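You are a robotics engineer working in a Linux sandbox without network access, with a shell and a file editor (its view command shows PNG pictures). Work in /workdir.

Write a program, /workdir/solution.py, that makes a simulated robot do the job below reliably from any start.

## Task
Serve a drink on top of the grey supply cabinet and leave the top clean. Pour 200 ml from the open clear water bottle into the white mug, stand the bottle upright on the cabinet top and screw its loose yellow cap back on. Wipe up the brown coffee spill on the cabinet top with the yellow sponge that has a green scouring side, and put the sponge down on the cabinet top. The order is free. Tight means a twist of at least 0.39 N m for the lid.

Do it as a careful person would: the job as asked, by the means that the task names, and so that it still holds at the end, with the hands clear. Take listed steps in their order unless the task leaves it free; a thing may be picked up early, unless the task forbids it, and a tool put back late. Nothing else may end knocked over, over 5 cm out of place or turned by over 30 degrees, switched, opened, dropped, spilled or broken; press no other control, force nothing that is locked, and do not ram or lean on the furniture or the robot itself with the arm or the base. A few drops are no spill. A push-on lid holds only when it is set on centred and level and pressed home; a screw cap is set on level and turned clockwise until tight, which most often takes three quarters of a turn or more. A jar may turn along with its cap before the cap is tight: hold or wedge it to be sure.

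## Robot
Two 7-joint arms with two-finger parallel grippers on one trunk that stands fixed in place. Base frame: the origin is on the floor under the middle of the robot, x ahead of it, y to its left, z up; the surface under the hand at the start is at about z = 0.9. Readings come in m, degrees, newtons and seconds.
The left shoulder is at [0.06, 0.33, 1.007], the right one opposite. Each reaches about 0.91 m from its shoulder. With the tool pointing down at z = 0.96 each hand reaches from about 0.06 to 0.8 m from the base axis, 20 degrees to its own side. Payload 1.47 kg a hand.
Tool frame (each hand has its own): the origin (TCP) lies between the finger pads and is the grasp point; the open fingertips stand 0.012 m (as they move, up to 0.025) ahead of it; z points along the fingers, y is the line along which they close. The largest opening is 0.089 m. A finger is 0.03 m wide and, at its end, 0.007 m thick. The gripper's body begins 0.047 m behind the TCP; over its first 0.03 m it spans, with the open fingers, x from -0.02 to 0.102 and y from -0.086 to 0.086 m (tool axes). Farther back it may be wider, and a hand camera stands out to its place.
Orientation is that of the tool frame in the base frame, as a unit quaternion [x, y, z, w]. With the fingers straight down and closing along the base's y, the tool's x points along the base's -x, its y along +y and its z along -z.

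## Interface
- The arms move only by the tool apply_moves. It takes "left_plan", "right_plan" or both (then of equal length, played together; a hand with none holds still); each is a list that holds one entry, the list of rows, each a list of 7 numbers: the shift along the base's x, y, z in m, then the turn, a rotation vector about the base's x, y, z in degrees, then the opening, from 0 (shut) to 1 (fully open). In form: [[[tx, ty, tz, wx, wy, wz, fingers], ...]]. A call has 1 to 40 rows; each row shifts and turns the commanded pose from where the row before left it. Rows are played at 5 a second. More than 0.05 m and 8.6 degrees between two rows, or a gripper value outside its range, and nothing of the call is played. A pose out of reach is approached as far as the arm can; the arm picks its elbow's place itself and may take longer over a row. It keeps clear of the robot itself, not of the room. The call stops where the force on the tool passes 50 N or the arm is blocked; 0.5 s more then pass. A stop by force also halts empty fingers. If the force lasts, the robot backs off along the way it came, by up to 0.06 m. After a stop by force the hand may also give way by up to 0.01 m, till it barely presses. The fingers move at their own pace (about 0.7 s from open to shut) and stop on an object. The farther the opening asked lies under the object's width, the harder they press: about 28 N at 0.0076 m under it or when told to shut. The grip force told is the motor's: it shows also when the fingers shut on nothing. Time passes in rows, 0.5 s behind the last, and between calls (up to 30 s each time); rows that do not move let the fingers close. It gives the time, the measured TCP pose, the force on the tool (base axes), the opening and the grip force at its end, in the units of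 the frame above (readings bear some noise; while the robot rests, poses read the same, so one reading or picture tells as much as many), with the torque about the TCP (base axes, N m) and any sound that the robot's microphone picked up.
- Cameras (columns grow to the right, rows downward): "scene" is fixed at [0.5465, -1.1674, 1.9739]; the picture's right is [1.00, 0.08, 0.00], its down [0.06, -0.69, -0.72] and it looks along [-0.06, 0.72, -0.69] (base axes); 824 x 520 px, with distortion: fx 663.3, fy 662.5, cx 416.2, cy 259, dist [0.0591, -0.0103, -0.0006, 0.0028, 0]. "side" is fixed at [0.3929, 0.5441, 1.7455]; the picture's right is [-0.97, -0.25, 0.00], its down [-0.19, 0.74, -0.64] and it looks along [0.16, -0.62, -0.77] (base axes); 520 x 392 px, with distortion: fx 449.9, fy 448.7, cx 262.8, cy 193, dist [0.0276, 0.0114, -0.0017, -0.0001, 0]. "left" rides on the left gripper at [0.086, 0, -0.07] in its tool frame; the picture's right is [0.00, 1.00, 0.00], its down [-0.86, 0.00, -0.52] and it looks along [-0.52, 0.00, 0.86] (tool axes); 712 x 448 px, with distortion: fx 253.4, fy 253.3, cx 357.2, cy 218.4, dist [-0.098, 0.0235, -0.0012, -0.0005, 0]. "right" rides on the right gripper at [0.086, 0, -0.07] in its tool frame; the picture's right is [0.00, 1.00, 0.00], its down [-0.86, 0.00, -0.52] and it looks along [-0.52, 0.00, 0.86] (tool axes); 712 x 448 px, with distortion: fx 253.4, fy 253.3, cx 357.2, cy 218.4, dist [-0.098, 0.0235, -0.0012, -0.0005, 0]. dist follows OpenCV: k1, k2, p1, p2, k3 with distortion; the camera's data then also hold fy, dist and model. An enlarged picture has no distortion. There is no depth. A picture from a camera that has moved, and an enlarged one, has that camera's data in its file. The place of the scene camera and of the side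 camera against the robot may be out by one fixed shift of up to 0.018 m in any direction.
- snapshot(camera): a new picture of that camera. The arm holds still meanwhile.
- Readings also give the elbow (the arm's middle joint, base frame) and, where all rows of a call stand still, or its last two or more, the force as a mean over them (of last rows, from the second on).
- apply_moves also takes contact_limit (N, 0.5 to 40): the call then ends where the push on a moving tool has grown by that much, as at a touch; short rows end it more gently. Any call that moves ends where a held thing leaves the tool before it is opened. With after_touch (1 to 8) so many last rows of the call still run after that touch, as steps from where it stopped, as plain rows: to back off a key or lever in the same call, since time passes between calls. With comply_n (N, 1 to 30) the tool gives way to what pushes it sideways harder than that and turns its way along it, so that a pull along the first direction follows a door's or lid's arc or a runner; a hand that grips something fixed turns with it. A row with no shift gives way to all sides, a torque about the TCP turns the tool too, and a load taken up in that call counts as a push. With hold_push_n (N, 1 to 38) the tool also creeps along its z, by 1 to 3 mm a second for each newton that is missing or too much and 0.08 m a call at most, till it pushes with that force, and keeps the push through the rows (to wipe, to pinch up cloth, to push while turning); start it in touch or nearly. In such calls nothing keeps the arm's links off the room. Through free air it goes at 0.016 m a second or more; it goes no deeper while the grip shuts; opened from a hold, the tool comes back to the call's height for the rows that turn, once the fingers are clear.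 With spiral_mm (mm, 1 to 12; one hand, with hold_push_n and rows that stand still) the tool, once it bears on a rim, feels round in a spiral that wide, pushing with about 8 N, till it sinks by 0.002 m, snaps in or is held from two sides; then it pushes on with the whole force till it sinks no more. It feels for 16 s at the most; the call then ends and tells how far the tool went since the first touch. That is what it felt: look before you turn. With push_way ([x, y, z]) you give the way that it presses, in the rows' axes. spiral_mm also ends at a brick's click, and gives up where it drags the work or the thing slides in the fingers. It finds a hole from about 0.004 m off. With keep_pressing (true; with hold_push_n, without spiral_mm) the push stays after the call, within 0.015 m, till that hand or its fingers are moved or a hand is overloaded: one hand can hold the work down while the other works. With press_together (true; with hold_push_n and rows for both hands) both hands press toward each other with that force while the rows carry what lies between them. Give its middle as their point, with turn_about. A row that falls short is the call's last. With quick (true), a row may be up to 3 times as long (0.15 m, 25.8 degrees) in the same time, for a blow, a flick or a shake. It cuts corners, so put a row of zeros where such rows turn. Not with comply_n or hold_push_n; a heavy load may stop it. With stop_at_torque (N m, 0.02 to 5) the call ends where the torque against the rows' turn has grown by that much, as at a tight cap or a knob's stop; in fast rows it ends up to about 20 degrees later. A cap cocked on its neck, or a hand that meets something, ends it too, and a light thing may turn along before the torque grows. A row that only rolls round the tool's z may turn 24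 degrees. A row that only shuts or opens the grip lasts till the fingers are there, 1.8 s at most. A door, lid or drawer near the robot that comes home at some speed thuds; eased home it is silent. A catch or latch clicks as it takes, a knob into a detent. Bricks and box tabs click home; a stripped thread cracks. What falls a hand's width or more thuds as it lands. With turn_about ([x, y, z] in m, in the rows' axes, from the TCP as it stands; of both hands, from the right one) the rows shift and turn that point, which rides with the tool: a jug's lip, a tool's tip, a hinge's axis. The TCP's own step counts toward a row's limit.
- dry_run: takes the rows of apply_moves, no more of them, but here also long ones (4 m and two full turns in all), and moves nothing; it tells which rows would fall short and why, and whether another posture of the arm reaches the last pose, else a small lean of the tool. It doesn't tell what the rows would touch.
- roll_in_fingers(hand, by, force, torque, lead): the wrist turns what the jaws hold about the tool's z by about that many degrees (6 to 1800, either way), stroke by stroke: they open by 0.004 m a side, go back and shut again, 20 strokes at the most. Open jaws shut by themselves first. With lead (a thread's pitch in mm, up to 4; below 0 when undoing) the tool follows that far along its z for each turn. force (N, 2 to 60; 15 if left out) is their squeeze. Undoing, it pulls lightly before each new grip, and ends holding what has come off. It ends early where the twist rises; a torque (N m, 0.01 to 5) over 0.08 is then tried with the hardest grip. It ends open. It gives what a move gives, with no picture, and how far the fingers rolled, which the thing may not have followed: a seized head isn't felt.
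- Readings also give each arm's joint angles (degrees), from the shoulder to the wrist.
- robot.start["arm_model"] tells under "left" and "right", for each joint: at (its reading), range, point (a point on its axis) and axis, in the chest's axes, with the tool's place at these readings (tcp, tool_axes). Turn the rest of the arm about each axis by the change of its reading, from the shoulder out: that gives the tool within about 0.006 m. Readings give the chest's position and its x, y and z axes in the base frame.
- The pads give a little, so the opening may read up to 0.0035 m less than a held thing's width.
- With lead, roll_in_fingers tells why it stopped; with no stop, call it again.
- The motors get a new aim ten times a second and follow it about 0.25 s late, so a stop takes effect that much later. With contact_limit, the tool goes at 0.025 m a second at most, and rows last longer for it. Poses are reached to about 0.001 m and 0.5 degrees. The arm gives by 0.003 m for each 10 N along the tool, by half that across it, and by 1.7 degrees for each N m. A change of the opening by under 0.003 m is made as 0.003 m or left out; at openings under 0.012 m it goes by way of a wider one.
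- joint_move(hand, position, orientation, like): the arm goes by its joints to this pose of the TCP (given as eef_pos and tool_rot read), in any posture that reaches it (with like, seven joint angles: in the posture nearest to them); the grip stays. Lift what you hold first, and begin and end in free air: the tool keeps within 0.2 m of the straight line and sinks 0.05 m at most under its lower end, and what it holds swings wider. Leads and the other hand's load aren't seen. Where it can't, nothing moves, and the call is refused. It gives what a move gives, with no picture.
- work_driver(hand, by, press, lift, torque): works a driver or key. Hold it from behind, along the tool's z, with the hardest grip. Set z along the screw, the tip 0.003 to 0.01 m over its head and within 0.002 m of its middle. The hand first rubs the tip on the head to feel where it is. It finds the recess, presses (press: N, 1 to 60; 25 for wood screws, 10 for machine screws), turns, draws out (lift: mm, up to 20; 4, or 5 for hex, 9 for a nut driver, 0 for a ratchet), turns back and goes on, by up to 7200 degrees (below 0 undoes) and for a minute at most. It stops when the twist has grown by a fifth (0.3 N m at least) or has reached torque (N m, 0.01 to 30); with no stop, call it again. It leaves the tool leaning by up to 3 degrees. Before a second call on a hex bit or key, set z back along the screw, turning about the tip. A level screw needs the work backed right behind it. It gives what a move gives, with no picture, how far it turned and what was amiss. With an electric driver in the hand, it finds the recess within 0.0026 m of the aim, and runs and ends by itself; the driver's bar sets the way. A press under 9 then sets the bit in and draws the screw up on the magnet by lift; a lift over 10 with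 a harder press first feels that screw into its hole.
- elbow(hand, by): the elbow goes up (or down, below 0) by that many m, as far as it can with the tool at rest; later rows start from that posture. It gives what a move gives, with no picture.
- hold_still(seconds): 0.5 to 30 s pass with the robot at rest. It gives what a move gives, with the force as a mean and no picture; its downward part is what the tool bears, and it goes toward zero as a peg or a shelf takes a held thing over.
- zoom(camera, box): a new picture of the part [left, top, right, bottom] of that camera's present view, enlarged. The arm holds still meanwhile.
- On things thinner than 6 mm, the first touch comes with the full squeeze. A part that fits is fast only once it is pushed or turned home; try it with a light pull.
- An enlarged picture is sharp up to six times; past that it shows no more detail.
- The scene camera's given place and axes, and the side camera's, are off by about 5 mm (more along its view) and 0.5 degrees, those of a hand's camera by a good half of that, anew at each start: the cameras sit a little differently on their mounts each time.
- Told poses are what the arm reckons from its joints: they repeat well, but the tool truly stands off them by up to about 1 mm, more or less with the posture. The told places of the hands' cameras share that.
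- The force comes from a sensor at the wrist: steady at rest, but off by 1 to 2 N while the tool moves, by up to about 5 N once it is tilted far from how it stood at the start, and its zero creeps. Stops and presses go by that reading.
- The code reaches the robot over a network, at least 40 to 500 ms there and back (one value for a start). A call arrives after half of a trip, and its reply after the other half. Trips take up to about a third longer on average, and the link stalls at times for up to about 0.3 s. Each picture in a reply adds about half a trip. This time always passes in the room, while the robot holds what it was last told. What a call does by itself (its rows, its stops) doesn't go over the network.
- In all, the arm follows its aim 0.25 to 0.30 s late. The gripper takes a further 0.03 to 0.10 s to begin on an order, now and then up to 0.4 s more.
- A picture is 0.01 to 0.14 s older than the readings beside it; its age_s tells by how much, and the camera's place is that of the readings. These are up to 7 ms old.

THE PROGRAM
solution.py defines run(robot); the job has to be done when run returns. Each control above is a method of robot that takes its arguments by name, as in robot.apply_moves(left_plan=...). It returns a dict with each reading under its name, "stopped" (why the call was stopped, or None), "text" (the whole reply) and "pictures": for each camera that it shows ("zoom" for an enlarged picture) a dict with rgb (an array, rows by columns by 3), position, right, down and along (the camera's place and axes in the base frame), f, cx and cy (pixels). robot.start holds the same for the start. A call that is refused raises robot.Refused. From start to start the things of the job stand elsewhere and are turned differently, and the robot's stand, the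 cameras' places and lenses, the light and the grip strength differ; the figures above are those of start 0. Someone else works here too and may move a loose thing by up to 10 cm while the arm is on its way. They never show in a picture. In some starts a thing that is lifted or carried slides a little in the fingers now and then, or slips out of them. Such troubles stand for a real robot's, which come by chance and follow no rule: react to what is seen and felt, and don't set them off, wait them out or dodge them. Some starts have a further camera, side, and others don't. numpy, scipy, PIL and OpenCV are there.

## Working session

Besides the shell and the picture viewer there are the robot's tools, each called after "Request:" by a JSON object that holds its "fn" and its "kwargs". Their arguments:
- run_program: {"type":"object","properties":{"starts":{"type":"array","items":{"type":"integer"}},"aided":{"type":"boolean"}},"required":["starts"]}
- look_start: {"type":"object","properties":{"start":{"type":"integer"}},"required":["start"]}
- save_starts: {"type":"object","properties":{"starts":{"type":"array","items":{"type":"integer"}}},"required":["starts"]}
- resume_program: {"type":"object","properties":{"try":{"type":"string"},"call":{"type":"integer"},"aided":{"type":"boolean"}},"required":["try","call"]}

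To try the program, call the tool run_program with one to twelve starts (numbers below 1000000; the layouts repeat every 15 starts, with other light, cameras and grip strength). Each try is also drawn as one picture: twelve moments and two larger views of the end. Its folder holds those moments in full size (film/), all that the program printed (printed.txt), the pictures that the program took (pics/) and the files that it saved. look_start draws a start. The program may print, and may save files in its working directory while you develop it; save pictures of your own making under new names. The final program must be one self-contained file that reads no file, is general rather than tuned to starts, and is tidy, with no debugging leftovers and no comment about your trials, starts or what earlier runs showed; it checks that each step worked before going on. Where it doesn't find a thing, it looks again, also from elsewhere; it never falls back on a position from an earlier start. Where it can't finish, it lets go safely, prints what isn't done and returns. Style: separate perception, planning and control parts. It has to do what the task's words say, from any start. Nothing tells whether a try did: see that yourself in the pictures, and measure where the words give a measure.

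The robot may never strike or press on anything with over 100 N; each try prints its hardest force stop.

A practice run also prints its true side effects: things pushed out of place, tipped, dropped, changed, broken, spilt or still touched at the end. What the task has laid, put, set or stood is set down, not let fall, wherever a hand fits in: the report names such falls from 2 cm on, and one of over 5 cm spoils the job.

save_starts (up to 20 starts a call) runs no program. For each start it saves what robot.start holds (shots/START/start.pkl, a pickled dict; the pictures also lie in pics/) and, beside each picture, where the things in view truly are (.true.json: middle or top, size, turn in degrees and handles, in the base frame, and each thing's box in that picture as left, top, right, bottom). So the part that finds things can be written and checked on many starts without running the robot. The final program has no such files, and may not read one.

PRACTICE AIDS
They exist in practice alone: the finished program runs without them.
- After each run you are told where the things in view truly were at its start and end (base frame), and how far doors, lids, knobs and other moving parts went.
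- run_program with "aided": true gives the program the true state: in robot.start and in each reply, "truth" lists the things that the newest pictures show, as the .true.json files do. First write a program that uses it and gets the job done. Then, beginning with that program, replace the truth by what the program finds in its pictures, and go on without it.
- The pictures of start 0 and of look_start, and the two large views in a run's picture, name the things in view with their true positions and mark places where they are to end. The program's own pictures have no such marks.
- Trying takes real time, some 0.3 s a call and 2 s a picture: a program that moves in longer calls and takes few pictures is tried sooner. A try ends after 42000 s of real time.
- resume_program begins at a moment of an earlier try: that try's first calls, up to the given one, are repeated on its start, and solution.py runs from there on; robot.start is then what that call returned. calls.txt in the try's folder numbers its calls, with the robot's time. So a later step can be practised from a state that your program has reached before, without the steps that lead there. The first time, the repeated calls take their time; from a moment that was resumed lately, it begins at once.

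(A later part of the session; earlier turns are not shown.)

```bash
cd /workdir && cat dev/src/c_planning.py
```

```text
# ======================================================================================================
# Planning
# ======================================================================================================

CAP_GRIP_HEIGHT = 0.0275
CAP_HOVER = 0.045
LIP_SETBACK = 0.015
GRIP_OPENING = {"sponge": 0.45, "cap": 0.0, "bottle": 0.0}
HELD_WIDTH = {"sponge": 0.046, "cap": 0.0315, "bottle": 0.056}
RELEASE_OPENING = {"sponge": 0.8, "cap": 0.55, "bottle": 1.0}


@dataclass
class Plan:
    """Tool poses to pass through, the first of them in free air, and what was chosen along with them."""
    way: np.ndarray
    choice: dict


def lip_height(tilt):
    """The lowest height over the top for the bottle's lip that keeps the bottle off the mug and the top."""
    tilt = np.radians(tilt)[..., None]
    along = np.linspace(0, BOTTLE_HEIGHT, 72)
    bulge, back = np.maximum(np.interp(along, *BOTTLE_PROFILE), 0.0165) - BOTTLE_MOUTH, along - BOTTLE_HEIGHT
    ahead, up = bulge * np.cos(tilt) + back * np.sin(tilt), back * np.cos(tilt) - bulge * np.sin(tilt)
    margin = 0.012 + 0.025 * np.cos(tilt) ** 2
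    beyond = np.maximum(LIP_SETBACK - ahead - MUG_OUTER - margin, 0)
    return np.max(np.maximum(MUG_HEIGHT + margin - 1.5 * beyond, 0.04) - up, -1)


def pouring_pose(mug, grip, tilt, azimuth, spin, lift):
    """The tool pose that tilts the bottle toward the azimuth with its lip over the mug, short of the middle."""
    lip = mug * (X + Y) - LIP_SETBACK * heading(azimuth) + vectors(0, 0, TOP + lift + lip_height(tilt))
    bottle = shift(lip) @ turn(Z, azimuth) @ turn(Y, tilt) @ shift([-BOTTLE_MOUTH, 0, -BOTTLE_HEIGHT]) @ turn(Z, spin)
    return bottle @ inverse(grip)


def capping_pose(bottle, azimuth, over_rim):
    return hand_pose(bottle + (BOTTLE_HEIGHT + CAP_GRIP_HEIGHT + over_rim) * Z, azimuth)


class Planner:
    """Proposes ways for the hands that the arms can follow and that keep clear of everything known."""

    TRAVEL_GAP = 0.025

    def __init__(self, scene, hands):
        self.scene, self.hands = scene, hands
        self.random = np.random.default_rng(0)

    def gaps(self, name, spheres, skip=()):
        """The least room around each set of spheres. Besides things, "top" and "arm" may be skipped."""
        points = spheres[..., :3]
        room = np.minimum(self.scene.distance(points, skip), self.scene.room_distance(points))
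        if "top" not in skip:
            room = np.minimum(room, points[..., 2] - TOP)
        if "arm" not in skip:
            others = self.hands[OTHER[name]].spheres()
            for group in (others[others[:, 3] < 0.025], others[others[:, 3] >= 0.025]):
                distance, index = cKDTree(group[:, :3]).query(points, distance_upper_bound=0.16)
                room = np.minimum(room, distance - np.r_[group[:, 3], 0][index])
        return (room - spheres[..., 3]).min(-1)

    def tool_gaps(self, name, poses, skip=(), **changes):
        """The least room around the hand and its load at these poses, with another width or load if given."""
        spheres = replace(self.hands[name], **changes).tool_spheres()
        flat = poses.reshape(-1, 4, 4)
        parts = [self.gaps(name, placed(flat[first:first + 2000], spheres), skip) for first in range(0, len(flat), 2000)]
        return np.concatenate(parts).reshape(poses.shape[:-2])

    def arm_gaps(self, name, ways, angles=None, skip=()):
        """The least room around the arm along each way, -1 where it cannot follow."""
        hand = self.hands[name]
        angles = hand.arm.reach(hand.pose, hand.angles, ways[:, 0]) if angles is None else angles
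        postures, follows = hand.arm.follow(ways, angles)
        gaps = self.gaps(name, hand.arm.spheres(postures.reshape(-1, 7)), skip).reshape(ways.shape[:2])
        return np.where(follows[:, None], gaps, -1)

    def ranked(self, name, ways, gaps, costs, enough, steps=3, skip=(), **choices):
        """The workable ones of these ways as plans: first those with enough room and a low cost."""
        def merit(index):
            return np.minimum(gaps[index] / enough, 1) - costs[index]

        gaps = np.array(gaps)
        order = np.flatnonzero((gaps > 0.001) & np.isfinite(costs))
        order = order[np.argsort(-merit(order))]
        for first in range(0, min(len(order), 1600), 200):
            batch = order[first:first + 200]
            dense = chain(list(np.swapaxes(ways[batch], 0, 1)), steps)
            gaps[batch] = np.minimum(gaps[batch], self.arm_gaps(name, dense, skip=skip).min(1))
            batch = batch[gaps[batch] > 0.001]
            batch = batch[np.argsort(-merit(batch))]
            for index in np.r_[batch[:2], batch[3:len(batch):max(len(batch) // 5, 1)]]:
                yield Plan(ways[index], {key: values[index] for key, values in choices.items()})

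    def route(self, name, goal):
        """Tool poses that lead from where the hand is to the goal, or None."""
        hand = self.hands[name]
        ends = self.tool_gaps(name, np.array([hand.pose, goal]))
        for count in (0, 40, 120):
            corners = [hand.pose[None], *self.detours(hand, goal, count), goal[None]]
            ways = chain(corners, 10 if count else 24)
            wanted = np.minimum(ends[0] + 0.05 * length(origin(ways) - origin(hand.pose)),
                                ends[1] + 0.05 * length(origin(ways) - origin(goal)))
            wanted = np.minimum(wanted - 0.003, self.TRAVEL_GAP * (0.5 if count > 100 else 1))
            clear = np.flatnonzero(np.all(self.tool_gaps(name, ways) >= wanted, 1))
            if len(clear):
                clear = clear[self.arm_gaps(name, ways[clear], hand.angles).min(1) > 0.004]
            if len(clear):
                effort = length(np.diff(origin(ways), axis=1)) + 0.002 * length(rotation_between(ways[:, :-1], ways[:, 1:]))
                best = clear[np.argmin(effort.sum(1)[clear])]
                return [poses[best] for poses in corners[1:-1]] + [goal]
        return None

    def detours(self, hand, goal, count):
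        """Two sets of random poses, above the start and above the goal, for ways that the straight one won't do."""
        if not count:
            return []
        uniform = functools.partial(self.random.uniform, size=count)
        height = uniform(min(hand.pose[2, 3], goal[2, 3]), TOP + 0.45)
        whole_turn = self.random.choice([0, 0, 0, 360, -360], count)
        stages = []
        for end, share in ((hand.pose, uniform(0, 0.4)), (goal, uniform(0.6, 1))):
            poses = turn(Z, whole_turn * share) @ between(hand.pose, goal, share)
            inward = (hand.arm.shoulder - origin(end)) * uniform(0, 0.25)[:, None]
            aside = vectors(uniform(-0.1, 0.05), uniform(-0.12, 0.12), 0)
            poses[:, :3, 3] = origin(end) + (inward + aside) * np.minimum(uniform(0, 1.5), 1)[:, None]
            poses[:, 0, 3] = np.maximum(poses[:, 0, 3], min(end[0, 3], 0.27))
            poses[:, 2, 3] = np.maximum(height + uniform(-0.04, 0.04), end[2, 3] - 0.1)
            stages.append(poses)
        return stages

    def grasps(self, name, thing):
        """Ways from a hover to a grasp of the thing."""
        pose = self.scene.things[thing]
        if thing == "sponge":
            azimuth, lean, offset, opening = combinations((0, 180), (0, 15, -15, 30, -30), np.arange(-2, 3) / 100, (1, 0.9, 0.82))
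            grasp = pose @ hand_pose(vectors(offset, 0, SPONGE_SIZE[2] + 0.001), azimuth, 90 + lean)
            hover = grasp @ shift(-0.1 * Z)
            costs = np.abs(lean) / 120 + 8 * np.abs(offset) + 0.8 * (1 - opening)
        elif thing == "cap":
            azimuth, opening = combinations(np.arange(0, 360, 15), (0.6, 0.5))
            grasp = hand_pose(origin(pose) + CAP_GRIP_HEIGHT * Z, azimuth)
            hover = raised(grasp, CAP_HOVER + 0.022)
            costs = 2 * (0.6 - opening) + length(rotation_between(self.hands[name].pose, grasp)) / 1000
        else:
            azimuth, pitch, height, slope, opening = combinations(np.arange(-10, 155, 5), (0, 10, 20), (0.114, 0.122),
                                                                  (0, 30, 60), (1, 0.9))
            grasp = hand_pose(origin(pose) + vectors(0, 0, height), azimuth, pitch)
            hover = shift(0.1 * (vectors(0, 0, np.sin(np.radians(slope))) - np.cos(np.radians(slope))[:, None] * heading(azimuth))) @ grasp
            natural = bearing(origin(pose) - self.hands[name].arm.shoulder) + 40
            costs = np.abs(azimuth - natural) / 400 + pitch / 70 + 6 * (height - 0.114) + slope / 600 + 1.5 * (1 - opening)
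        approach, gaps = chain([hover, grasp], 4), np.zeros(len(grasp))
        for value in np.unique(opening):
            gaps[opening == value] = self.tool_gaps(name, approach[opening == value], (thing, "top"), width=value * OPEN).min(1)
        ways = np.stack([hover, grasp, raised(grasp, 0.04)], 1)
        return self.ranked(name, ways, gaps, costs, 0.018, skip=(thing,), opening=opening)

    def placings(self, name, wish):
        """Ways to set the load down and draw back. wish gives the cost of places; infinity rules one out."""
        hand, scene = self.hands[name], self.scene
        reach = {"sponge": 0.056, "bottle": 0.035, "cap": 0.02}[hand.load]
        x, y = combinations(*(np.arange(low + reach + 0.015, high - reach - 0.015, 0.015) for low, high in zip(scene.low, scene.high)))
        places = vectors(x, y, TOP)
        covered = np.r_[scene.cloth, scene.spill, [[9, 9, 9]]]
        free = (cKDTree(covered).query(places)[0] > reach + 0.005) & (scene.distance(places + 0.01 * Z) > reach + 0.005)
        costs = np.where(free, wish(places), np.inf)
        best = np.argsort(costs)[:min(60, np.isfinite(costs).sum())]
        if not len(best):
            return iter(())
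        yaw = bearing((hand.pose @ hand.grip)[:3, 0])
        best, swing = combinations(best, np.arange(-75, 76, 15))
        down = standing(x[best], y[best], yaw + swing) @ inverse(hand.grip)
        hover, away = raised(down, 0.04), down @ shift(-0.09 * Z)
        gaps = np.minimum(self.tool_gaps(name, chain([hover, down], 1), ("top",)).min(1),
                          self.tool_gaps(name, chain([down, away], 2), ("top",), load=None,
                                         width=RELEASE_OPENING[hand.load] * OPEN).min(1))
        return self.ranked(name, np.stack([hover, down, away], 1), gaps, costs[best] + np.abs(swing) / 500, 0.03)

    def capping_costs(self, places):
        """How ill these places suit the bottle while the left hand screws the cap on and the right one holds it."""
        span = length((places - self.hands["left"].arm.shoulder)[..., :2])
        stretch = length((places - self.hands["right"].arm.shoulder)[..., :2])
        ring = circle(0.115, 12) + (BOTTLE_HEIGHT + 0.09) * Z
        around = (self.scene.distance(places[..., None, :] + ring, ("bottle",)).min(-1) > 0.04) & (self.scene.room_distance(places) > 0.13)
        crowding = ramp(self.scene.distance(places + 0.01 * Z, ("bottle",)), 0.1, 0.04)
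        if "cap" in self.scene.things:
            crowding = crowding + 2 * ramp(length(places - origin(self.scene.things["cap"])), 0.14, 0.08)
        return np.where(around & (span < 0.555) & (stretch > 0.36), crowding + ramp(span, 0.48, 0.68) + ramp(stretch, 0.5, 0.2), np.inf)

    def wipes(self, name, patch):
        """Ways round the four corners between which the held sponge covers the patch, stroking along two sides."""
        yaw, crosswise, short = combinations(np.arange(0, 360, 15), (0, 1), (0, 0.008, 0.016))
        along, across = heading(yaw + 90 - 90 * crosswise), heading(yaw + 90 * crosswise)
        middle = patch.mean(0)
        lengthwise, sideways = (patch - middle) @ along.T, (patch - middle) @ across.T
        first, last = lengthwise.min(0) + short, lengthwise.max(0) - short
        spare = np.maximum(0.03 - (last - first), 0) / 2
        inset = np.minimum(np.where(crosswise, SPONGE_SIZE[1], SPONGE_SIZE[0]) / 2 - 0.013 + short / 2, np.ptp(sideways, axis=0) / 2)
        lanes = sideways.min(0) + inset, sideways.max(0) - inset
        corners = [middle + end[:, None] * along + lane[:, None] * across for end, lane in
                   ((first - spare, lanes[0]), (last + spare, lanes[0]), (last + spare, lanes[1]), (first - spare, lanes[1]))]
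        poses = [standing(corner[:, 0], corner[:, 1], yaw) @ inverse(self.hands[name].grip) for corner in corners]
        poses = [raised(poses[0], 0.04)] + poses
        gaps = self.tool_gaps(name, chain(poses + poses[1:2], 3), ("top",)).min(1)
        costs = 12 * short + 0.2 * crosswise + length(rotation_between(self.hands[name].pose, poses[0])) / 900
        return self.ranked(name, np.stack(poses, 1), gaps, costs, 0.018)

    def pours(self, name, last_tilt):
        """Ways that tilt the held bottle over the mug, from upright to the last tilt."""
        hand, mug = self.hands[name], origin(self.scene.things["mug"])
        azimuth, spin, lift = combinations(np.arange(-30, 180, 10), (0, 25, -25, 50, -50), (0, 0.01, 0.02))
        tilts = np.linspace(0, last_tilt, 12)
        ways = pouring_pose(mug, hand.grip, tilts, azimuth[:, None], spin[:, None], lift[:, None])
        others = self.tool_gaps(name, ways, ("mug", "arm")).min(1)
        gaps = np.minimum(others, 3 * self.tool_gaps(name, ways, ("arm",)).min(1))
        costs = np.abs(azimuth + spin - bearing(mug - hand.arm.shoulder) - 35) / 300 + np.abs(spin) / 150 + 15 * lift
        return self.ranked(name, ways, gaps, costs, 0.025, 1, ("arm",), azimuth=azimuth, spin=spin, lift=lift)

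    def watches(self, name, busy):
        """Poses from which this hand's camera sees the mug's far inner wall past the spheres of the busy arm."""
        hand, mug = self.hands[name], origin(self.scene.things["mug"])
        azimuth, elevation, distance = combinations(np.arange(60, 241, 15), (42, 50, 58, 66), (0.22, 0.28, 0.34, 0.4, 0.47))
        target = mug + (MUG_HEIGHT - 0.02) * Z
        eyes = target + distance[:, None] * (np.cos(np.radians(elevation))[:, None] * heading(azimuth)
                                             + vectors(0, 0, np.sin(np.radians(elevation))))
        poses = hand_pose(eyes, azimuth, 180 - elevation - CAMERA_TILT) @ shift(-CAMERA_PLACE)
        wall = MUG_INNER * heading(azimuth[:, None] + np.linspace(130, 230, 9)) + mug + 0.058 * Z
        marks = np.concatenate([wall, np.broadcast_to(circle(MUG_INNER, 12) + mug + MUG_HEIGHT * Z, (len(eyes), 12, 3))], 1)
        sights = eyes[:, None] - marks
        offsets = busy[-1][:, :3] - marks[:, :, None]
        ahead = np.clip(np.sum(offsets * sights[:, :, None], -1) / length(sights)[..., None] ** 2, 0, 1)
        blocked = np.any(length(offsets - ahead[..., None] * sights[:, :, None]) < busy[-1][:, 3] + 0.003, -1)
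        blocked |= self.scene.hides(eyes[:, None], marks, ("mug",))
        hidden = np.maximum(blocked[:, :9].mean(1), blocked[:, 9:].mean(1))
        tool, others = placed(poses, hand.tool_spheres()), np.concatenate(busy)
        apart = (cKDTree(others[:, :3]).query(tool[..., :3])[0] - tool[..., 3]).min(1) - others[:, 3].max()
        gaps = np.minimum(self.tool_gaps(name, poses), apart)
        costs = np.where(hidden < 0.5, 1.5 * hidden + distance + np.abs(elevation - 56) / 100, np.inf)
        return self.ranked(name, poses[:, None], gaps - 0.015, costs, 0.03)

    def swept(self, name, way):
        """The spheres of an arm, from where it stands, at each pose of a way."""
        hand = self.hands[name]
        postures = hand.arm.follow(way[None], hand.angles)[0][0]
        return [replace(hand, pose=pose, angles=angles).spheres() for pose, angles in zip(way, postures)]
```

```bash
cd /workdir && cat dev/src/d_control.py
```

```text
# ======================================================================================================
# Control
# ======================================================================================================

class Body:
    """The robot's calls, and the state of its hands as the last reply told it."""

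    def __init__(self, robot):
        self.robot = robot
        chest = np.array(robot.start["chest position"])
        self.hands = {name: Hand(Arm(robot.start["arm_model"][name], chest)) for name in HANDS}
        self.openings = dict.fromkeys(HANDS, 1.0)
        self.gains = {name: white_balance(robot.start["pictures"][name]["rgb"]) for name in HANDS}
        self.lenses = {name: View(robot.start["pictures"][name], 1.0, np.zeros((0, 4))) for name in HANDS}
        self.read(robot.start)

    def read(self, reply):
        for name, hand in self.hands.items():
            if f"{name}_eef_pos" in reply:
                hand.pose = shift(reply[f"{name}_eef_pos"])
                hand.pose[:3, :3] = Rotation.from_quat(reply[f"{name}_tool_rot"]).as_matrix()
                hand.angles = np.radians(reply[f"{name}_joint angles"])
                hand.width = min(reply[f"{name}_gripper_width"], OPEN)
        return reply

    def call(self, control, **arguments):
        try:
            return self.read(getattr(self.robot, control)(**arguments))
        except self.robot.Refused as refusal:
            raise Trouble(f"{control} was refused: {refusal}") from refusal

    def rows(self, name, poses, step, swing):
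        rows = []
        for start, goal in zip([self.hands[name].pose, *poses], poses):
            change = np.r_[origin(goal) - origin(start), rotation_between(start, goal)]
            count = max(1, int(np.ceil(max(length(change[:3]) / step, length(change[3:]) / swing))))
            rows += [[*(change / count).tolist(), float(self.openings[name])]] * count
        return rows

    def play(self, name, rows, **options):
        """Plays rows and returns why they were stopped, or None."""
        hand = self.hands[name]
        for first in range(0, len(rows), 40):
            stopped = self.call("apply_moves", **{f"{name}_plan": [rows[first:first + 40]]}, **options)["stopped"]
            if hand.load and hand.width < 0.6 * HELD_WIDTH[hand.load]:
                lost, hand.load = hand.load, None
                raise Trouble(f"the {lost} slipped out of the {name} hand")
            if stopped:
                return stopped
        return None

    def move(self, name, *poses, step=0.04, swing=8.0, **options):
        """Moves through the poses, by at most this step and swing a row, and makes sure of the arrival."""
        stopped = self.play(name, self.rows(name, poses, step, swing), **options)
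        pose = self.hands[name].pose
        if stopped or length(origin(pose) - origin(poses[-1])) > 0.008 or length(rotation_between(pose, poses[-1])) > 4:
            raise Trouble(f"the {name} hand did not arrive: {stopped or 'it is out of reach'}")

    def lower(self, name, pose, past, force):
        """Goes down to the pose, or that far past it, until it touches. Returns its height over the pose then."""
        stopped = self.play(name, self.rows(name, [raised(pose, -past)], 0.003, 2.0), contact_limit=force)
        return self.hands[name].pose[2, 3] - pose[2, 3] if stopped else -np.inf

    def set_opening(self, name, opening):
        if opening != self.openings[name]:
            self.openings[name] = opening
            self.play(name, [[0.0] * 6 + [float(opening)]] * 2)

    def can_pass(self, name, poses):
        rows = self.rows(name, poses, 0.1, 20.0)
        rows = rows if len(rows) <= 40 else self.rows(name, poses, 1.0, 180.0)
        return "every row is in reach" in self.call("dry_run", **{f"{name}_plan": [rows]})["text"]

    def pull(self, name):
        """The downward force on the tool at rest."""
        return -self.call("hold_still", seconds=1.5)[f"{name}_mean force"][2]

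    def wait(self, seconds):
        self.call("hold_still", seconds=seconds)

    def view(self, name, picture):
        return View(picture, self.gains[name], np.concatenate([hand.spheres() for hand in self.hands.values()]))

    def look(self, name):
        return self.view(name, self.call("snapshot", camera=name)["pictures"][name])

    def zoom(self, name, point, size):
        """An enlarged view of a region of that size around the point."""
        lens = self.lenses[name]
        camera = self.hands[name].pose @ shift(CAMERA_PLACE) @ turn(Y, -CAMERA_TILT) @ turn(Z, 90)
        local = transform(inverse(camera), point + size / 2 * np.r_[np.eye(3), -np.eye(3)])
        pixels = lens.distort(np.clip(local[:, :2] / np.maximum(local[:, 2:], 0.01), -lens.span, lens.span))
        low, high = np.clip(pixels.min(0), 0, lens.size - 24), np.clip(pixels.max(0), 24, lens.size)
        box = [int(value) for value in (*low, *np.maximum(high, low + 24))]
        return self.view(name, self.call("zoom", camera=name, box=box)["pictures"]["zoom"])


class Handling:
    """Looking, travelling, picking up and setting down: the skills that the steps of the job share."""

    SIDES = {"left": 1, "right": -1}

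    def __init__(self, robot):
        self.body = Body(robot)
        self.hands = self.body.hands
        self.scene = self.planner = self.grid = None
        self.bias = dict.fromkeys(HANDS, np.zeros(3))
        self.false_alarms = []
        self.marks = {}

    # Looking

    def lookout(self, name):
        return hand_pose([0.35, 0.18 * self.SIDES[name], TOP + 0.38], 180)

    def parking(self, name):
        return hand_pose([0.3, 0.34 * self.SIDES[name], TOP + 0.38], 180)

    def begin(self):
        """Brings the hands to their lookouts, high over everything, and maps the cabinet top from there."""
        for name in HANDS:
            self.body.move(name, self.lookout(name))
        views = [self.body.look(name) for name in HANDS]
        self.scene = Scene(*find_cabinet(views))
        self.planner = Planner(self.scene, self.hands)
        self.grid = Grid(self.scene.low - 0.01, self.scene.high + 0.01)
        self.survey(FINDERS, views)

    def find_all(self, views):
        loads = [hand.load for hand in self.hands.values()]
        found = {thing: finder(views, self.grid) for thing, finder in FINDERS.items() if thing not in loads}
        return {thing: pose for thing, pose in found.items() if pose is not None}

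    def survey(self, wanted=(), views=None):
        """Finds the things anew, from more and more places until all that are wanted or known have shown."""
        free = [name for name in HANDS if not self.hands[name].load]
        if views is None:
            for name in free:
                self.travel(name, self.lookout(name))
            views = [self.body.look(name) for name in HANDS]
        wanted = set(wanted) | self.scene.things.keys()
        found = self.find_all(views)
        middle = np.clip((self.scene.low[1] + self.scene.high[1]) / 2 + 0.12, -0.1, 0.1)
        for name, x, y, pitch in (("right", 0.43, middle - 0.08, 105), ("left", 0.43, middle + 0.1, 105),
                                  ("right", 0.32, middle - 0.26, 90), ("left", 0.32, middle + 0.36, 90)):
            if name in free and not wanted <= found.keys():
                if OTHER[name] in free:
                    self.travel(OTHER[name], self.parking(OTHER[name]))
                self.travel(name, hand_pose([x, y, TOP + 0.36], 180, pitch))
                views.append(self.body.look(name))
                found = self.find_all(views)
        self.scene.things.update(found)
        self.scene.cloth = find_patch(views, self.grid, "blue", 2e-3)
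        self.scene.spill = find_patch(views, self.grid, "brown", 5e-5)
        return found

    def require(self, *things):
        missing = set(things) - self.survey(things).keys()
        if missing:
            raise Trouble("could not find the " + " or the ".join(sorted(missing)))

    def make_sure_nothing_moved(self):
        """Looks from where the hands are. A thing that shows elsewhere than known calls for a new survey."""
        views = [self.body.look(name) for name in HANDS]
        for thing, pose in self.find_all(views).items():
            known = self.scene.things.get(thing, pose)
            doubted = any(name == thing and length(place - origin(pose)) < 0.02 for name, place in self.false_alarms)
            if length(origin(pose) - origin(known)) > (0.045 if thing == "sprayer" else 0.018) and not doubted:
                self.false_alarms.append((thing, origin(pose)))
                raise Trouble(f"the {thing} is not where it was")
        return views

    def sight_from_above(self, name, thing, slack=0.025):
        """The foot of the cap or the bottle under this hand, corrected for how its camera sits; or None."""
        known = self.scene.things[thing]
        view = self.body.zoom(name, origin(known) + BANDS[thing][1] * Z, 0.075)
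        foot = measure_from_above(view, thing, known, slack)
        return None if foot is None else foot - self.hands[name].pose[:3, :3] @ self.bias[name]

    def sight_bottle(self, name, guess, slack):
        """The foot of the bottle that stands before the fingers or lies between them, or None."""
        view = self.body.zoom(name, transform(guess, BANDS["bottle"][1] * Z[None])[0], 0.07)
        return measure_from_side(view, guess, slack)

    # Moving

    def pace(self, name):
        return {"step": 0.025, "swing": 5.0} if self.hands[name].load == "bottle" else {}

    def start_on(self, name, plans, purpose):
        """Travels to the start of the first of these plans that the arm can carry out, and returns that plan."""
        for plan in itertools.islice(plans, 14):
            width = self.hands[name].width
            self.hands[name].width = plan.choice.get("opening", width / OPEN) * OPEN
            route = self.planner.route(name, plan.way[0])
            self.hands[name].width = width
            if route and self.body.can_pass(name, route + list(plan.way[1:])):
                self.body.openings[name] = plan.choice.get("opening", self.body.openings[name])
                for pose in route:
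                    self.body.move(name, pose, **self.pace(name))
                return plan
        raise Trouble(f"the {name} hand has no way to {purpose}")

    def travel(self, name, goal):
        pose = self.hands[name].pose
        if length(origin(pose) - origin(goal)) > 0.004 or length(rotation_between(pose, goal)) > 2:
            self.start_on(name, [Plan(goal[None], {})] * 3, "where it should go")

    def park(self, name):
        self.travel(name, self.parking(name))

    # Picking up and setting down

    def grasp(self, name, thing):
        """Closes the hand on a thing, after a last look at it from close by."""
        hand = self.hands[name]
        plan = self.start_on(name, self.planner.grasps(name, thing), f"the {thing}")
        views = self.make_sure_nothing_moved()
        known = self.scene.things[thing]
        seen = self.refine(name, thing, views[HANDS.index(name)])
        self.scene.things[thing] = seen
        hover, goal = (seen @ inverse(known) @ pose for pose in plan.way[:2])
        self.body.move(name, hover)
        self.body.move(name, goal, step=0.01, contact_limit=8)
        if thing == "bottle":
            foot = self.sight_bottle(name, seen, 0.02)
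            if foot is None:
                self.body.move(name, hover, step=0.02)
                raise Trouble("the bottle is not between the fingers")
            seen = standing(*foot[:2], bearing(goal[:3, 0] + goal[:3, 2]))
            if length(origin(seen) - origin(self.scene.things[thing])) > 0.003:
                self.body.move(name, shift(origin(seen) - origin(self.scene.things[thing])) @ goal, step=0.004, contact_limit=8)
        self.body.set_opening(name, GRIP_OPENING[thing])
        if not self.holds(name, thing):
            self.body.set_opening(name, plan.choice["opening"])
            self.body.move(name, hover, step=0.02)
            raise Trouble(f"the {name} hand did not get hold of the {thing}")
        grip = inverse(hand.pose) @ seen
        grip[1, 3] = 0.0
        hand.load, hand.grip = thing, grip
        del self.scene.things[thing]
        self.marks[name] = self.load_mark(name)

    def refine(self, name, thing, view):
        """The pose of the thing as the hovering hand sees it."""
        known = self.scene.things[thing]
        if thing == "sponge":
            seen = find_sponge([view], Grid(origin(known) - 0.09, origin(known) + 0.09, 0.001))
            seen = seen if seen is None or seen[:3, 0] @ known[:3, 0] > 0 else seen @ turn(Z, 180)
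        else:
            foot = self.sight_from_above(name, thing) if thing == "cap" else self.sight_bottle(name, known, 0.03)
            seen = None if foot is None else standing(*foot[:2])
        if seen is None or length(origin(seen) - origin(known)) > 0.025 or seen[:3, 0] @ known[:3, 0] < 0.97:
            raise Trouble(f"the {thing} is not under the {name} hand")
        return seen

    def holds(self, name, thing):
        return abs(self.hands[name].width - HELD_WIDTH[thing]) < 0.25 * HELD_WIDTH[thing]

    def load_mark(self, name):
        """A point of the load that the hand's camera can measure, in the tool frame; None if it doesn't show."""
        hand = self.hands[name]
        pose = hand.pose @ hand.grip
        if hand.load == "bottle":
            foot = self.sight_bottle(name, pose, 0.035)
            return None if foot is None else transform(inverse(hand.pose), foot[None])[0]
        if hand.load == "cap":
            edge = measure_held_cap(self.body.zoom(name, origin(pose), 0.07), pose)
            return None if edge is None else origin(hand.grip) + edge * X
        return measure_held_sponge(self.body.look(name), pose, hand.pose)

    def follow_slip(self, name):
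        """Corrects the grip by how far the load has slid in the fingers, and returns that distance."""
        hand, before = self.hands[name], self.marks[name]
        now = self.load_mark(name)
        if before is None or now is None:
            return 0.0 if before is None else np.inf
        if length(now - before) > 0.0015:
            hand.grip, self.marks[name] = shift(now - before) @ hand.grip, now
        return length(now - before)

    def pick_up(self, name, thing):
        self.grasp(name, thing)
        self.body.move(name, raised(self.hands[name].pose, 0.04), step=0.01)

    def set_down(self, name, wish):
        """Stands the load on a free place of the top, lets go and draws back."""
        hand = self.hands[name]
        thing = hand.load
        for attempt in range(3):
            plan = self.start_on(name, self.planner.placings(name, wish), f"a place for the {thing}")
            try:
                self.make_sure_nothing_moved()
                break
            except Trouble:
                self.survey()
        self.body.move(name, raised(plan.way[1], 0.025), step=0.01)
        if not np.isfinite(self.body.lower(name, plan.way[1], 0.012, 3.5)):
            raise Trouble(f"the {thing} did not touch the top")
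        self.let_go(name)

    def let_go(self, name):
        hand = self.hands[name]
        pose, thing = hand.pose @ hand.grip, hand.load
        self.scene.things[thing] = standing(*origin(pose)[:2], bearing(pose[:3, 0]) * (thing == "sponge"))
        hand.load = None
        self.body.set_opening(name, RELEASE_OPENING[thing])
        self.body.move(name, hand.pose @ shift(-0.09 * Z), step=0.015)

    def relocate(self, name, thing, wish):
        self.park(OTHER[name])
        self.pick_up(name, thing)
        self.set_down(name, wish)
```

```bash
cd /workdir && cat dev/src/e_job.py; cat dev/trace.py; cat dev/build.py
```

```text
# ======================================================================================================
# The job
# ======================================================================================================

class Job(Handling):
    """The three steps. Each can be begun again after a trouble, and checks its own result."""

    ATTEMPTS = 6

    def __init__(self, robot):
        super().__init__(robot)
        self.water = Water()
        self.wiped = None
        self.served = 0.0
        self.cap_on = False

    def carry_out(self):
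        """Does the steps, and returns what is left undone."""
        self.begin()
        undone = []
        for step, purpose in ((self.wipe_up, "wiping up the spill"), (self.serve, "pouring 200 ml"),
                              (self.close_bottle, "screwing the cap on")):
            for _ in range(self.ATTEMPTS):
                try:
                    step()
                    break
                except Trouble as trouble:
                    print(f"Trouble in {purpose}: {trouble}.")
                    self.free_hands()
            else:
                undone.append(purpose)
        for name in HANDS:
            self.park(name)
        return undone

    def free_hands(self):
        """Sets down whatever is held and opens the fingers."""
        for name in HANDS:
            hand = self.hands[name]
            try:
                if hand.load:
                    foot = origin(hand.pose @ hand.grip)
                    if foot[2] < TOP + 0.004 or (hand.load == "cap" and self.cap_on):
                        self.let_go(name)
                    else:
                        self.set_down(name, lambda places: 3 * length(places - foot))
                self.park(name)
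                self.body.set_opening(name, 1.0)
            except Trouble as trouble:
                print(f"Trouble in freeing the {name} hand: {trouble}.")

    # Wiping

    def wipe_up(self):
        self.require("sponge")
        if self.wiped is None:
            if not len(self.scene.spill):
                raise Trouble("could not find the spill")
            self.wiped = self.scene.spill
        patch = self.wiped
        for _ in range(3):
            self.clear_around(patch)
            self.park("right")
            place = origin(self.scene.things["sponge"])
            self.pick_up("left", "sponge")
            self.scrub("left", patch)
            self.scene.spill = self.wiped
            self.set_down("left", lambda places: 4 * length(places - place))
            patch = self.remaining_film()
            if not len(patch):
                self.scene.spill = patch
                return
        raise Trouble("the top is still stained")

    def clear_around(self, patch):
        """Moves the bottle and the cap aside if they stand where the wiping hand has to be."""
        nearness = cKDTree(patch)
        for name, thing, room in (("right", "bottle", 0.095), ("right", "cap", 0.05)):
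            place = origin(self.scene.things[thing]) if thing in self.scene.things else None
            if place is not None and nearness.query(place)[0] < room:
                self.relocate(name, thing, lambda places: 2 * length(places - place)
                              + 2 * ramp(nearness.query(places)[0], room + 0.04, room))

    def scrub(self, name, patch):
        plan = self.start_on(name, self.planner.wipes(name, patch), "the spill")
        self.make_sure_nothing_moved()
        start = plan.way[1]
        self.body.move(name, raised(start, 0.02), step=0.01)
        if not np.isfinite(self.body.lower(name, start, 0.012, 3)):
            raise Trouble("the sponge did not touch the top")
        sunk = self.hands[name].pose[2, 3] - start[2, 3]
        corners = [raised(plan.way[index], sunk) for index in (2, 1, 2, 3, 4, 3, 4, 1) * 2]
        rows = self.body.rows(name, corners, 0.012, 2.0)
        stopped = self.body.play(name, rows, hold_push_n=6, push_way=[0, 0, -1])
        self.body.move(name, raised(self.hands[name].pose, 0.045), step=0.015)
        if stopped:
            raise Trouble(f"the wiping was stopped: {stopped}")

    def remaining_film(self):
        middle, views = self.wiped.mean(0), []
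        for name, aside in (("left", 0.02), ("right", -0.04), ("left", 0.12)):
            self.park(OTHER[name])
            self.travel(name, hand_pose([middle[0], middle[1] + aside, TOP + 0.33], 180))
            views.append(self.body.zoom(name, middle, 0.2))
            film = find_film(views, self.scene, self.wiped)
            if film is not None:
                return film
        raise Trouble("could not see the wiped place")

    # Pouring

    def serve(self):
        if self.served < SERVING - 6:
            self.require("bottle", "mug")
            self.park("left")
            self.grasp("right", "bottle")
            content = self.lift_and_weigh("right")
            self.pour("right", "left", content + self.served)
            self.park("left")
            self.set_down("right", self.planner.capping_costs)
        if self.served < SERVING - 6:
            raise Trouble(f"the mug holds only {self.served:.0f} ml")

    def lift_and_weigh(self, name):
        """Lifts the bottle and returns the millilitres in it."""
        hand = self.hands[name]
        load, hand.load = hand.load, None
        self.body.set_opening(name, 0.9)
        unloaded = self.body.pull(name)
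        self.body.set_opening(name, GRIP_OPENING[load])
        hand.load = load
        self.body.move(name, raised(hand.pose, 0.04), step=0.01)
        return (self.body.pull(name) - unloaded) / 9.81 * 1000 - BOTTLE_GRAMS

    def pour(self, name, watcher, total):
        """Tilts the bottle by steps over the mug while the other hand's camera reads the level.

        total is the water in bottle and mug together; every reading of the level corrects it.
        """
        hand = self.hands[name]
        last = self.water.tilt_for(total - SERVING - 45)
        plan = self.start_on(name, self.planner.pours(name, last), "the mug")
        self.start_on(watcher, self.planner.watches(watcher, self.planner.swept(name, plan.way[:-1])), "a view into the mug")
        self.make_sure_nothing_moved()
        mug = origin(self.scene.things["mug"])
        tilt = 0.0

        def tilt_to(goal, swing):
            nonlocal tilt
            tilts = np.linspace(tilt, goal, max(1, int(np.ceil(abs(goal - tilt) / swing))) + 1)[1:]
            tilt = goal
            self.body.move(name, *pouring_pose(mug, hand.grip, tilts, **plan.choice), step=0.03, swing=8.0)

        def read_level():
            view = self.body.zoom(watcher, mug + MUG_HEIGHT * Z, 0.12)
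            foot = measure_mug(view, standing(*mug[:2]))
            if foot is None or length((foot - mug)[:2]) > 0.012:
                raise Trouble("the mug is not under the bottle")
            return measure_serving(view, foot)

        try:
            for _ in range(4):
                tilt_to(max(self.water.tilt_for(total - self.served + 50) - 6, 0), 4.0)
                self.served = read_level() or self.served
                if self.served > SERVING - 6:
                    break
                self.follow_slip(name)
                tilt_to(self.water.tilt_for(total - self.served + 25), 1.5)
                for _ in range(10):
                    missing = SERVING - self.served
                    if missing < 3 or tilt >= last:
                        break
                    aim = self.served + min(90.0, max(0.65 * missing, min(missing, 10.0)))
                    tilt_to(min(max(self.water.tilt_for(total - aim), tilt + 0.2), last), 0.2)
                    self.body.wait(4.0)
                    level = read_level()
                    self.served = aim if level is None else level
                    total = total if level is None else level + self.water.kept_at(tilt)
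                    print(f"tilt {tilt:.1f} aim {aim:.0f} level {level} total {total:.0f} slip {self.follow_slip(name):.4f}")
        finally:
            tilt_to(0.0, 4.0)

    # Capping

    def close_bottle(self):
        self.require("bottle", *(() if self.cap_on else ("cap",)))
        if not np.isfinite(self.planner.capping_costs(origin(self.scene.things["bottle"]))):
            self.relocate("right", "bottle", self.planner.capping_costs)
        self.park("right")
        self.calibrate_over_neck("left")
        self.pick_up("left", "cap")
        self.travel("left", self.over_neck("left", origin(self.scene.things["bottle"]), CAP_HOVER))
        self.grasp("right", "bottle")
        self.set_cap_on("left", "right")
        self.screw_tight("left", "right")

    def over_neck(self, name, bottle, over_rim, yaw=-60):
        return capping_pose(bottle, bearing(bottle - self.hands[name].arm.shoulder) + yaw, over_rim)

    def calibrate_over_neck(self, name):
        """Measures the neck from opposite sides: the mean is its place, half the difference the camera's bias."""
        bottle, feet = origin(self.scene.things["bottle"]), []
        self.bias[name] = np.zeros(3)
        for yaws in ((-120,), (-30, 60)):
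            for yaw in yaws:
                self.travel(name, self.over_neck(name, bottle, CAP_HOVER, yaw))
            feet.append(self.sight_from_above(name, "bottle"))
            if feet[-1] is None:
                raise Trouble("the bottle is not under the hand")
        bias = self.hands[name].pose[:3, :3].T @ (feet[1] - feet[0]) / 2
        if length(bias) > 0.01:
            raise Trouble("the bottle is not where it was")
        self.bias[name] = bias
        self.scene.things["bottle"] = standing(*np.mean(feet, 0)[:2])

    def set_cap_on(self, name, holder):
        hand, holding = self.hands[name], self.hands[holder]
        if self.follow_slip(name) > 0.003:
            raise Trouble("the cap has slid in the fingers")
        bottle = standing(*origin(holding.pose @ holding.grip)[:2])
        foot = measure_from_above(self.body.zoom(name, origin(bottle) + BANDS["bottle"][1] * Z, 0.075), "bottle", bottle, 0.012)
        if foot is None:
            raise Trouble("the neck does not show under the cap")
        foot = foot - hand.pose[:3, :3] @ self.bias[name]
        offset = hand.pose[:3, :3] @ origin(hand.grip) * (X + Y)
        rim = self.over_neck(name, foot - offset, 0.0)
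        self.body.move(name, raised(rim, 0.008), step=0.01)
        self.body.move(name, raised(rim, 0.005), step=0.002)
        height = self.body.lower(name, rim, 0.012, 4)
        print("cap touch", height, "offset", offset, "bias", self.bias[name])
        if height > -0.004:
            self.body.play(name, [[0.0] * 7] * 5, hold_push_n=6, spiral_mm=5)
            height = hand.pose[2, 3] - rim[2, 3]
        if not -0.012 < height < -0.004:
            self.body.move(name, raised(rim, CAP_HOVER), step=0.01)
            raise Trouble("the cap did not go over the neck")

    def screw_tight(self, name, holder):
        self.hands[name].load, self.cap_on = None, True
        reply = self.body.call("roll_in_fingers", hand=name, by=720, force=20, torque=1.45 * CAP_TORQUE, lead=CAP_PITCH_MM)
        print(reply["stopped"], reply["fingers rolled"])
        self.body.set_opening(name, 0.6)
        self.body.move(name, raised(self.hands[name].pose, CAP_HOVER), step=0.01)
        self.park(name)
        self.let_go(holder)


def run(robot):
    try:
        undone = Job(robot).carry_out()
    except Trouble as trouble:
        undone = [f"the rest of the job ({trouble})"]
    print("Not done: " + ", ".join(undone) + "." if undone else "The job is done.")
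import os as _os, time as _time
np.set_printoptions(precision=4, suppress=True, linewidth=200)
_LOG = open("trace.txt", "w")
_T = {"t": 0.0, "truth": {}, "n": 0}
def _log(*a):
    print(f"[{_T['n']} {_T['t']:.0f}s]", *a, file=_LOG); _LOG.flush()
_call = Body.call
def _traced_call(self, control, **k):
    try:
        r = _call(self, control, **k)
    except Trouble as e:
        _log("REFUSED", control, e); raise
    _T["n"] += 1; _T["t"] = r.get("t", _T["t"])
    for t in r.get("truth") or []: _T["truth"][t["name"]] = t
    if control == "dry_run":
        if "every row" not in r["text"]: _log("   dry_run:", r["text"][:300].replace("\n", " "))
    elif control in ("apply_moves", "roll_in_fingers"):
        n = k.get("hand") or ("left" if "left_plan" in k else "right"); h = self.hands[n]
        _log("    ", n[0], origin(h.pose), np.degrees(h.angles).round().astype(int), f"w{h.width:.4f}", np.round(r[n + "_force"], 1), r["stopped"] or "")
    return r
Body.call = _traced_call
def _short(v):
    if isinstance(v, np.ndarray): return str(origin(v)) if v.shape == (4, 4) else (str(v) if v.size < 5 else f"<{len(v)}>")
    if isinstance(v, dict): return "{" + ", ".join(f"{k}:{_short(x)}" for k, x in v.items()) + "}"
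    if isinstance(v, Plan): return _short(v.way[min(1, len(v.way) - 1)]) + _short(v.choice)
    if isinstance(v, float): return f"{v:.4f}"
    return str(v) if isinstance(v, (str, int, bool, type(None))) else "_"
def _wrap(cls, name):
    f = getattr(cls, name)
    def g(self, *a, **k):
        _log(">", name, *[_short(x) for x in a])
        try:
            r = f(self, *a, **k)
        except Trouble as e:
            _log("!", name, e); raise
        if r is not None: _log("<", name, _short(r))
        return r
    setattr(cls, name, g)
for _n in ("survey", "make_sure_nothing_moved", "start_on", "grasp", "refine", "load_mark", "set_down", "let_go", "relocate", "sight_from_above", "sight_bottle"): _wrap(Handling, _n)
for _n in ("wipe_up", "scrub", "remaining_film", "serve", "lift_and_weigh", "pour", "close_bottle", "calibrate_over_neck", "set_cap_on", "screw_tight", "free_hands"): _wrap(Job, _n)
_wrap(Body, "lower")
_print = print
def print(*a, **k):
    if "file" not in k: _log("PRINT", *a)
    _print(*a, **k)
import glob,sys
src=''.join(open(f).read() for f in sorted(glob.glob('/workdir/dev/src/*.py'))).rstrip()+'\n'
open('/workdir/dev/prog.py','w').write(src)
if len(sys.argv)>1:
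    extra=''.join('\n\n'+open(f).read() for f in sys.argv[1:] if f!='final')
    open('/workdir/solution.py','w').write(src+extra)
print(len(src.splitlines()),'lines')
```

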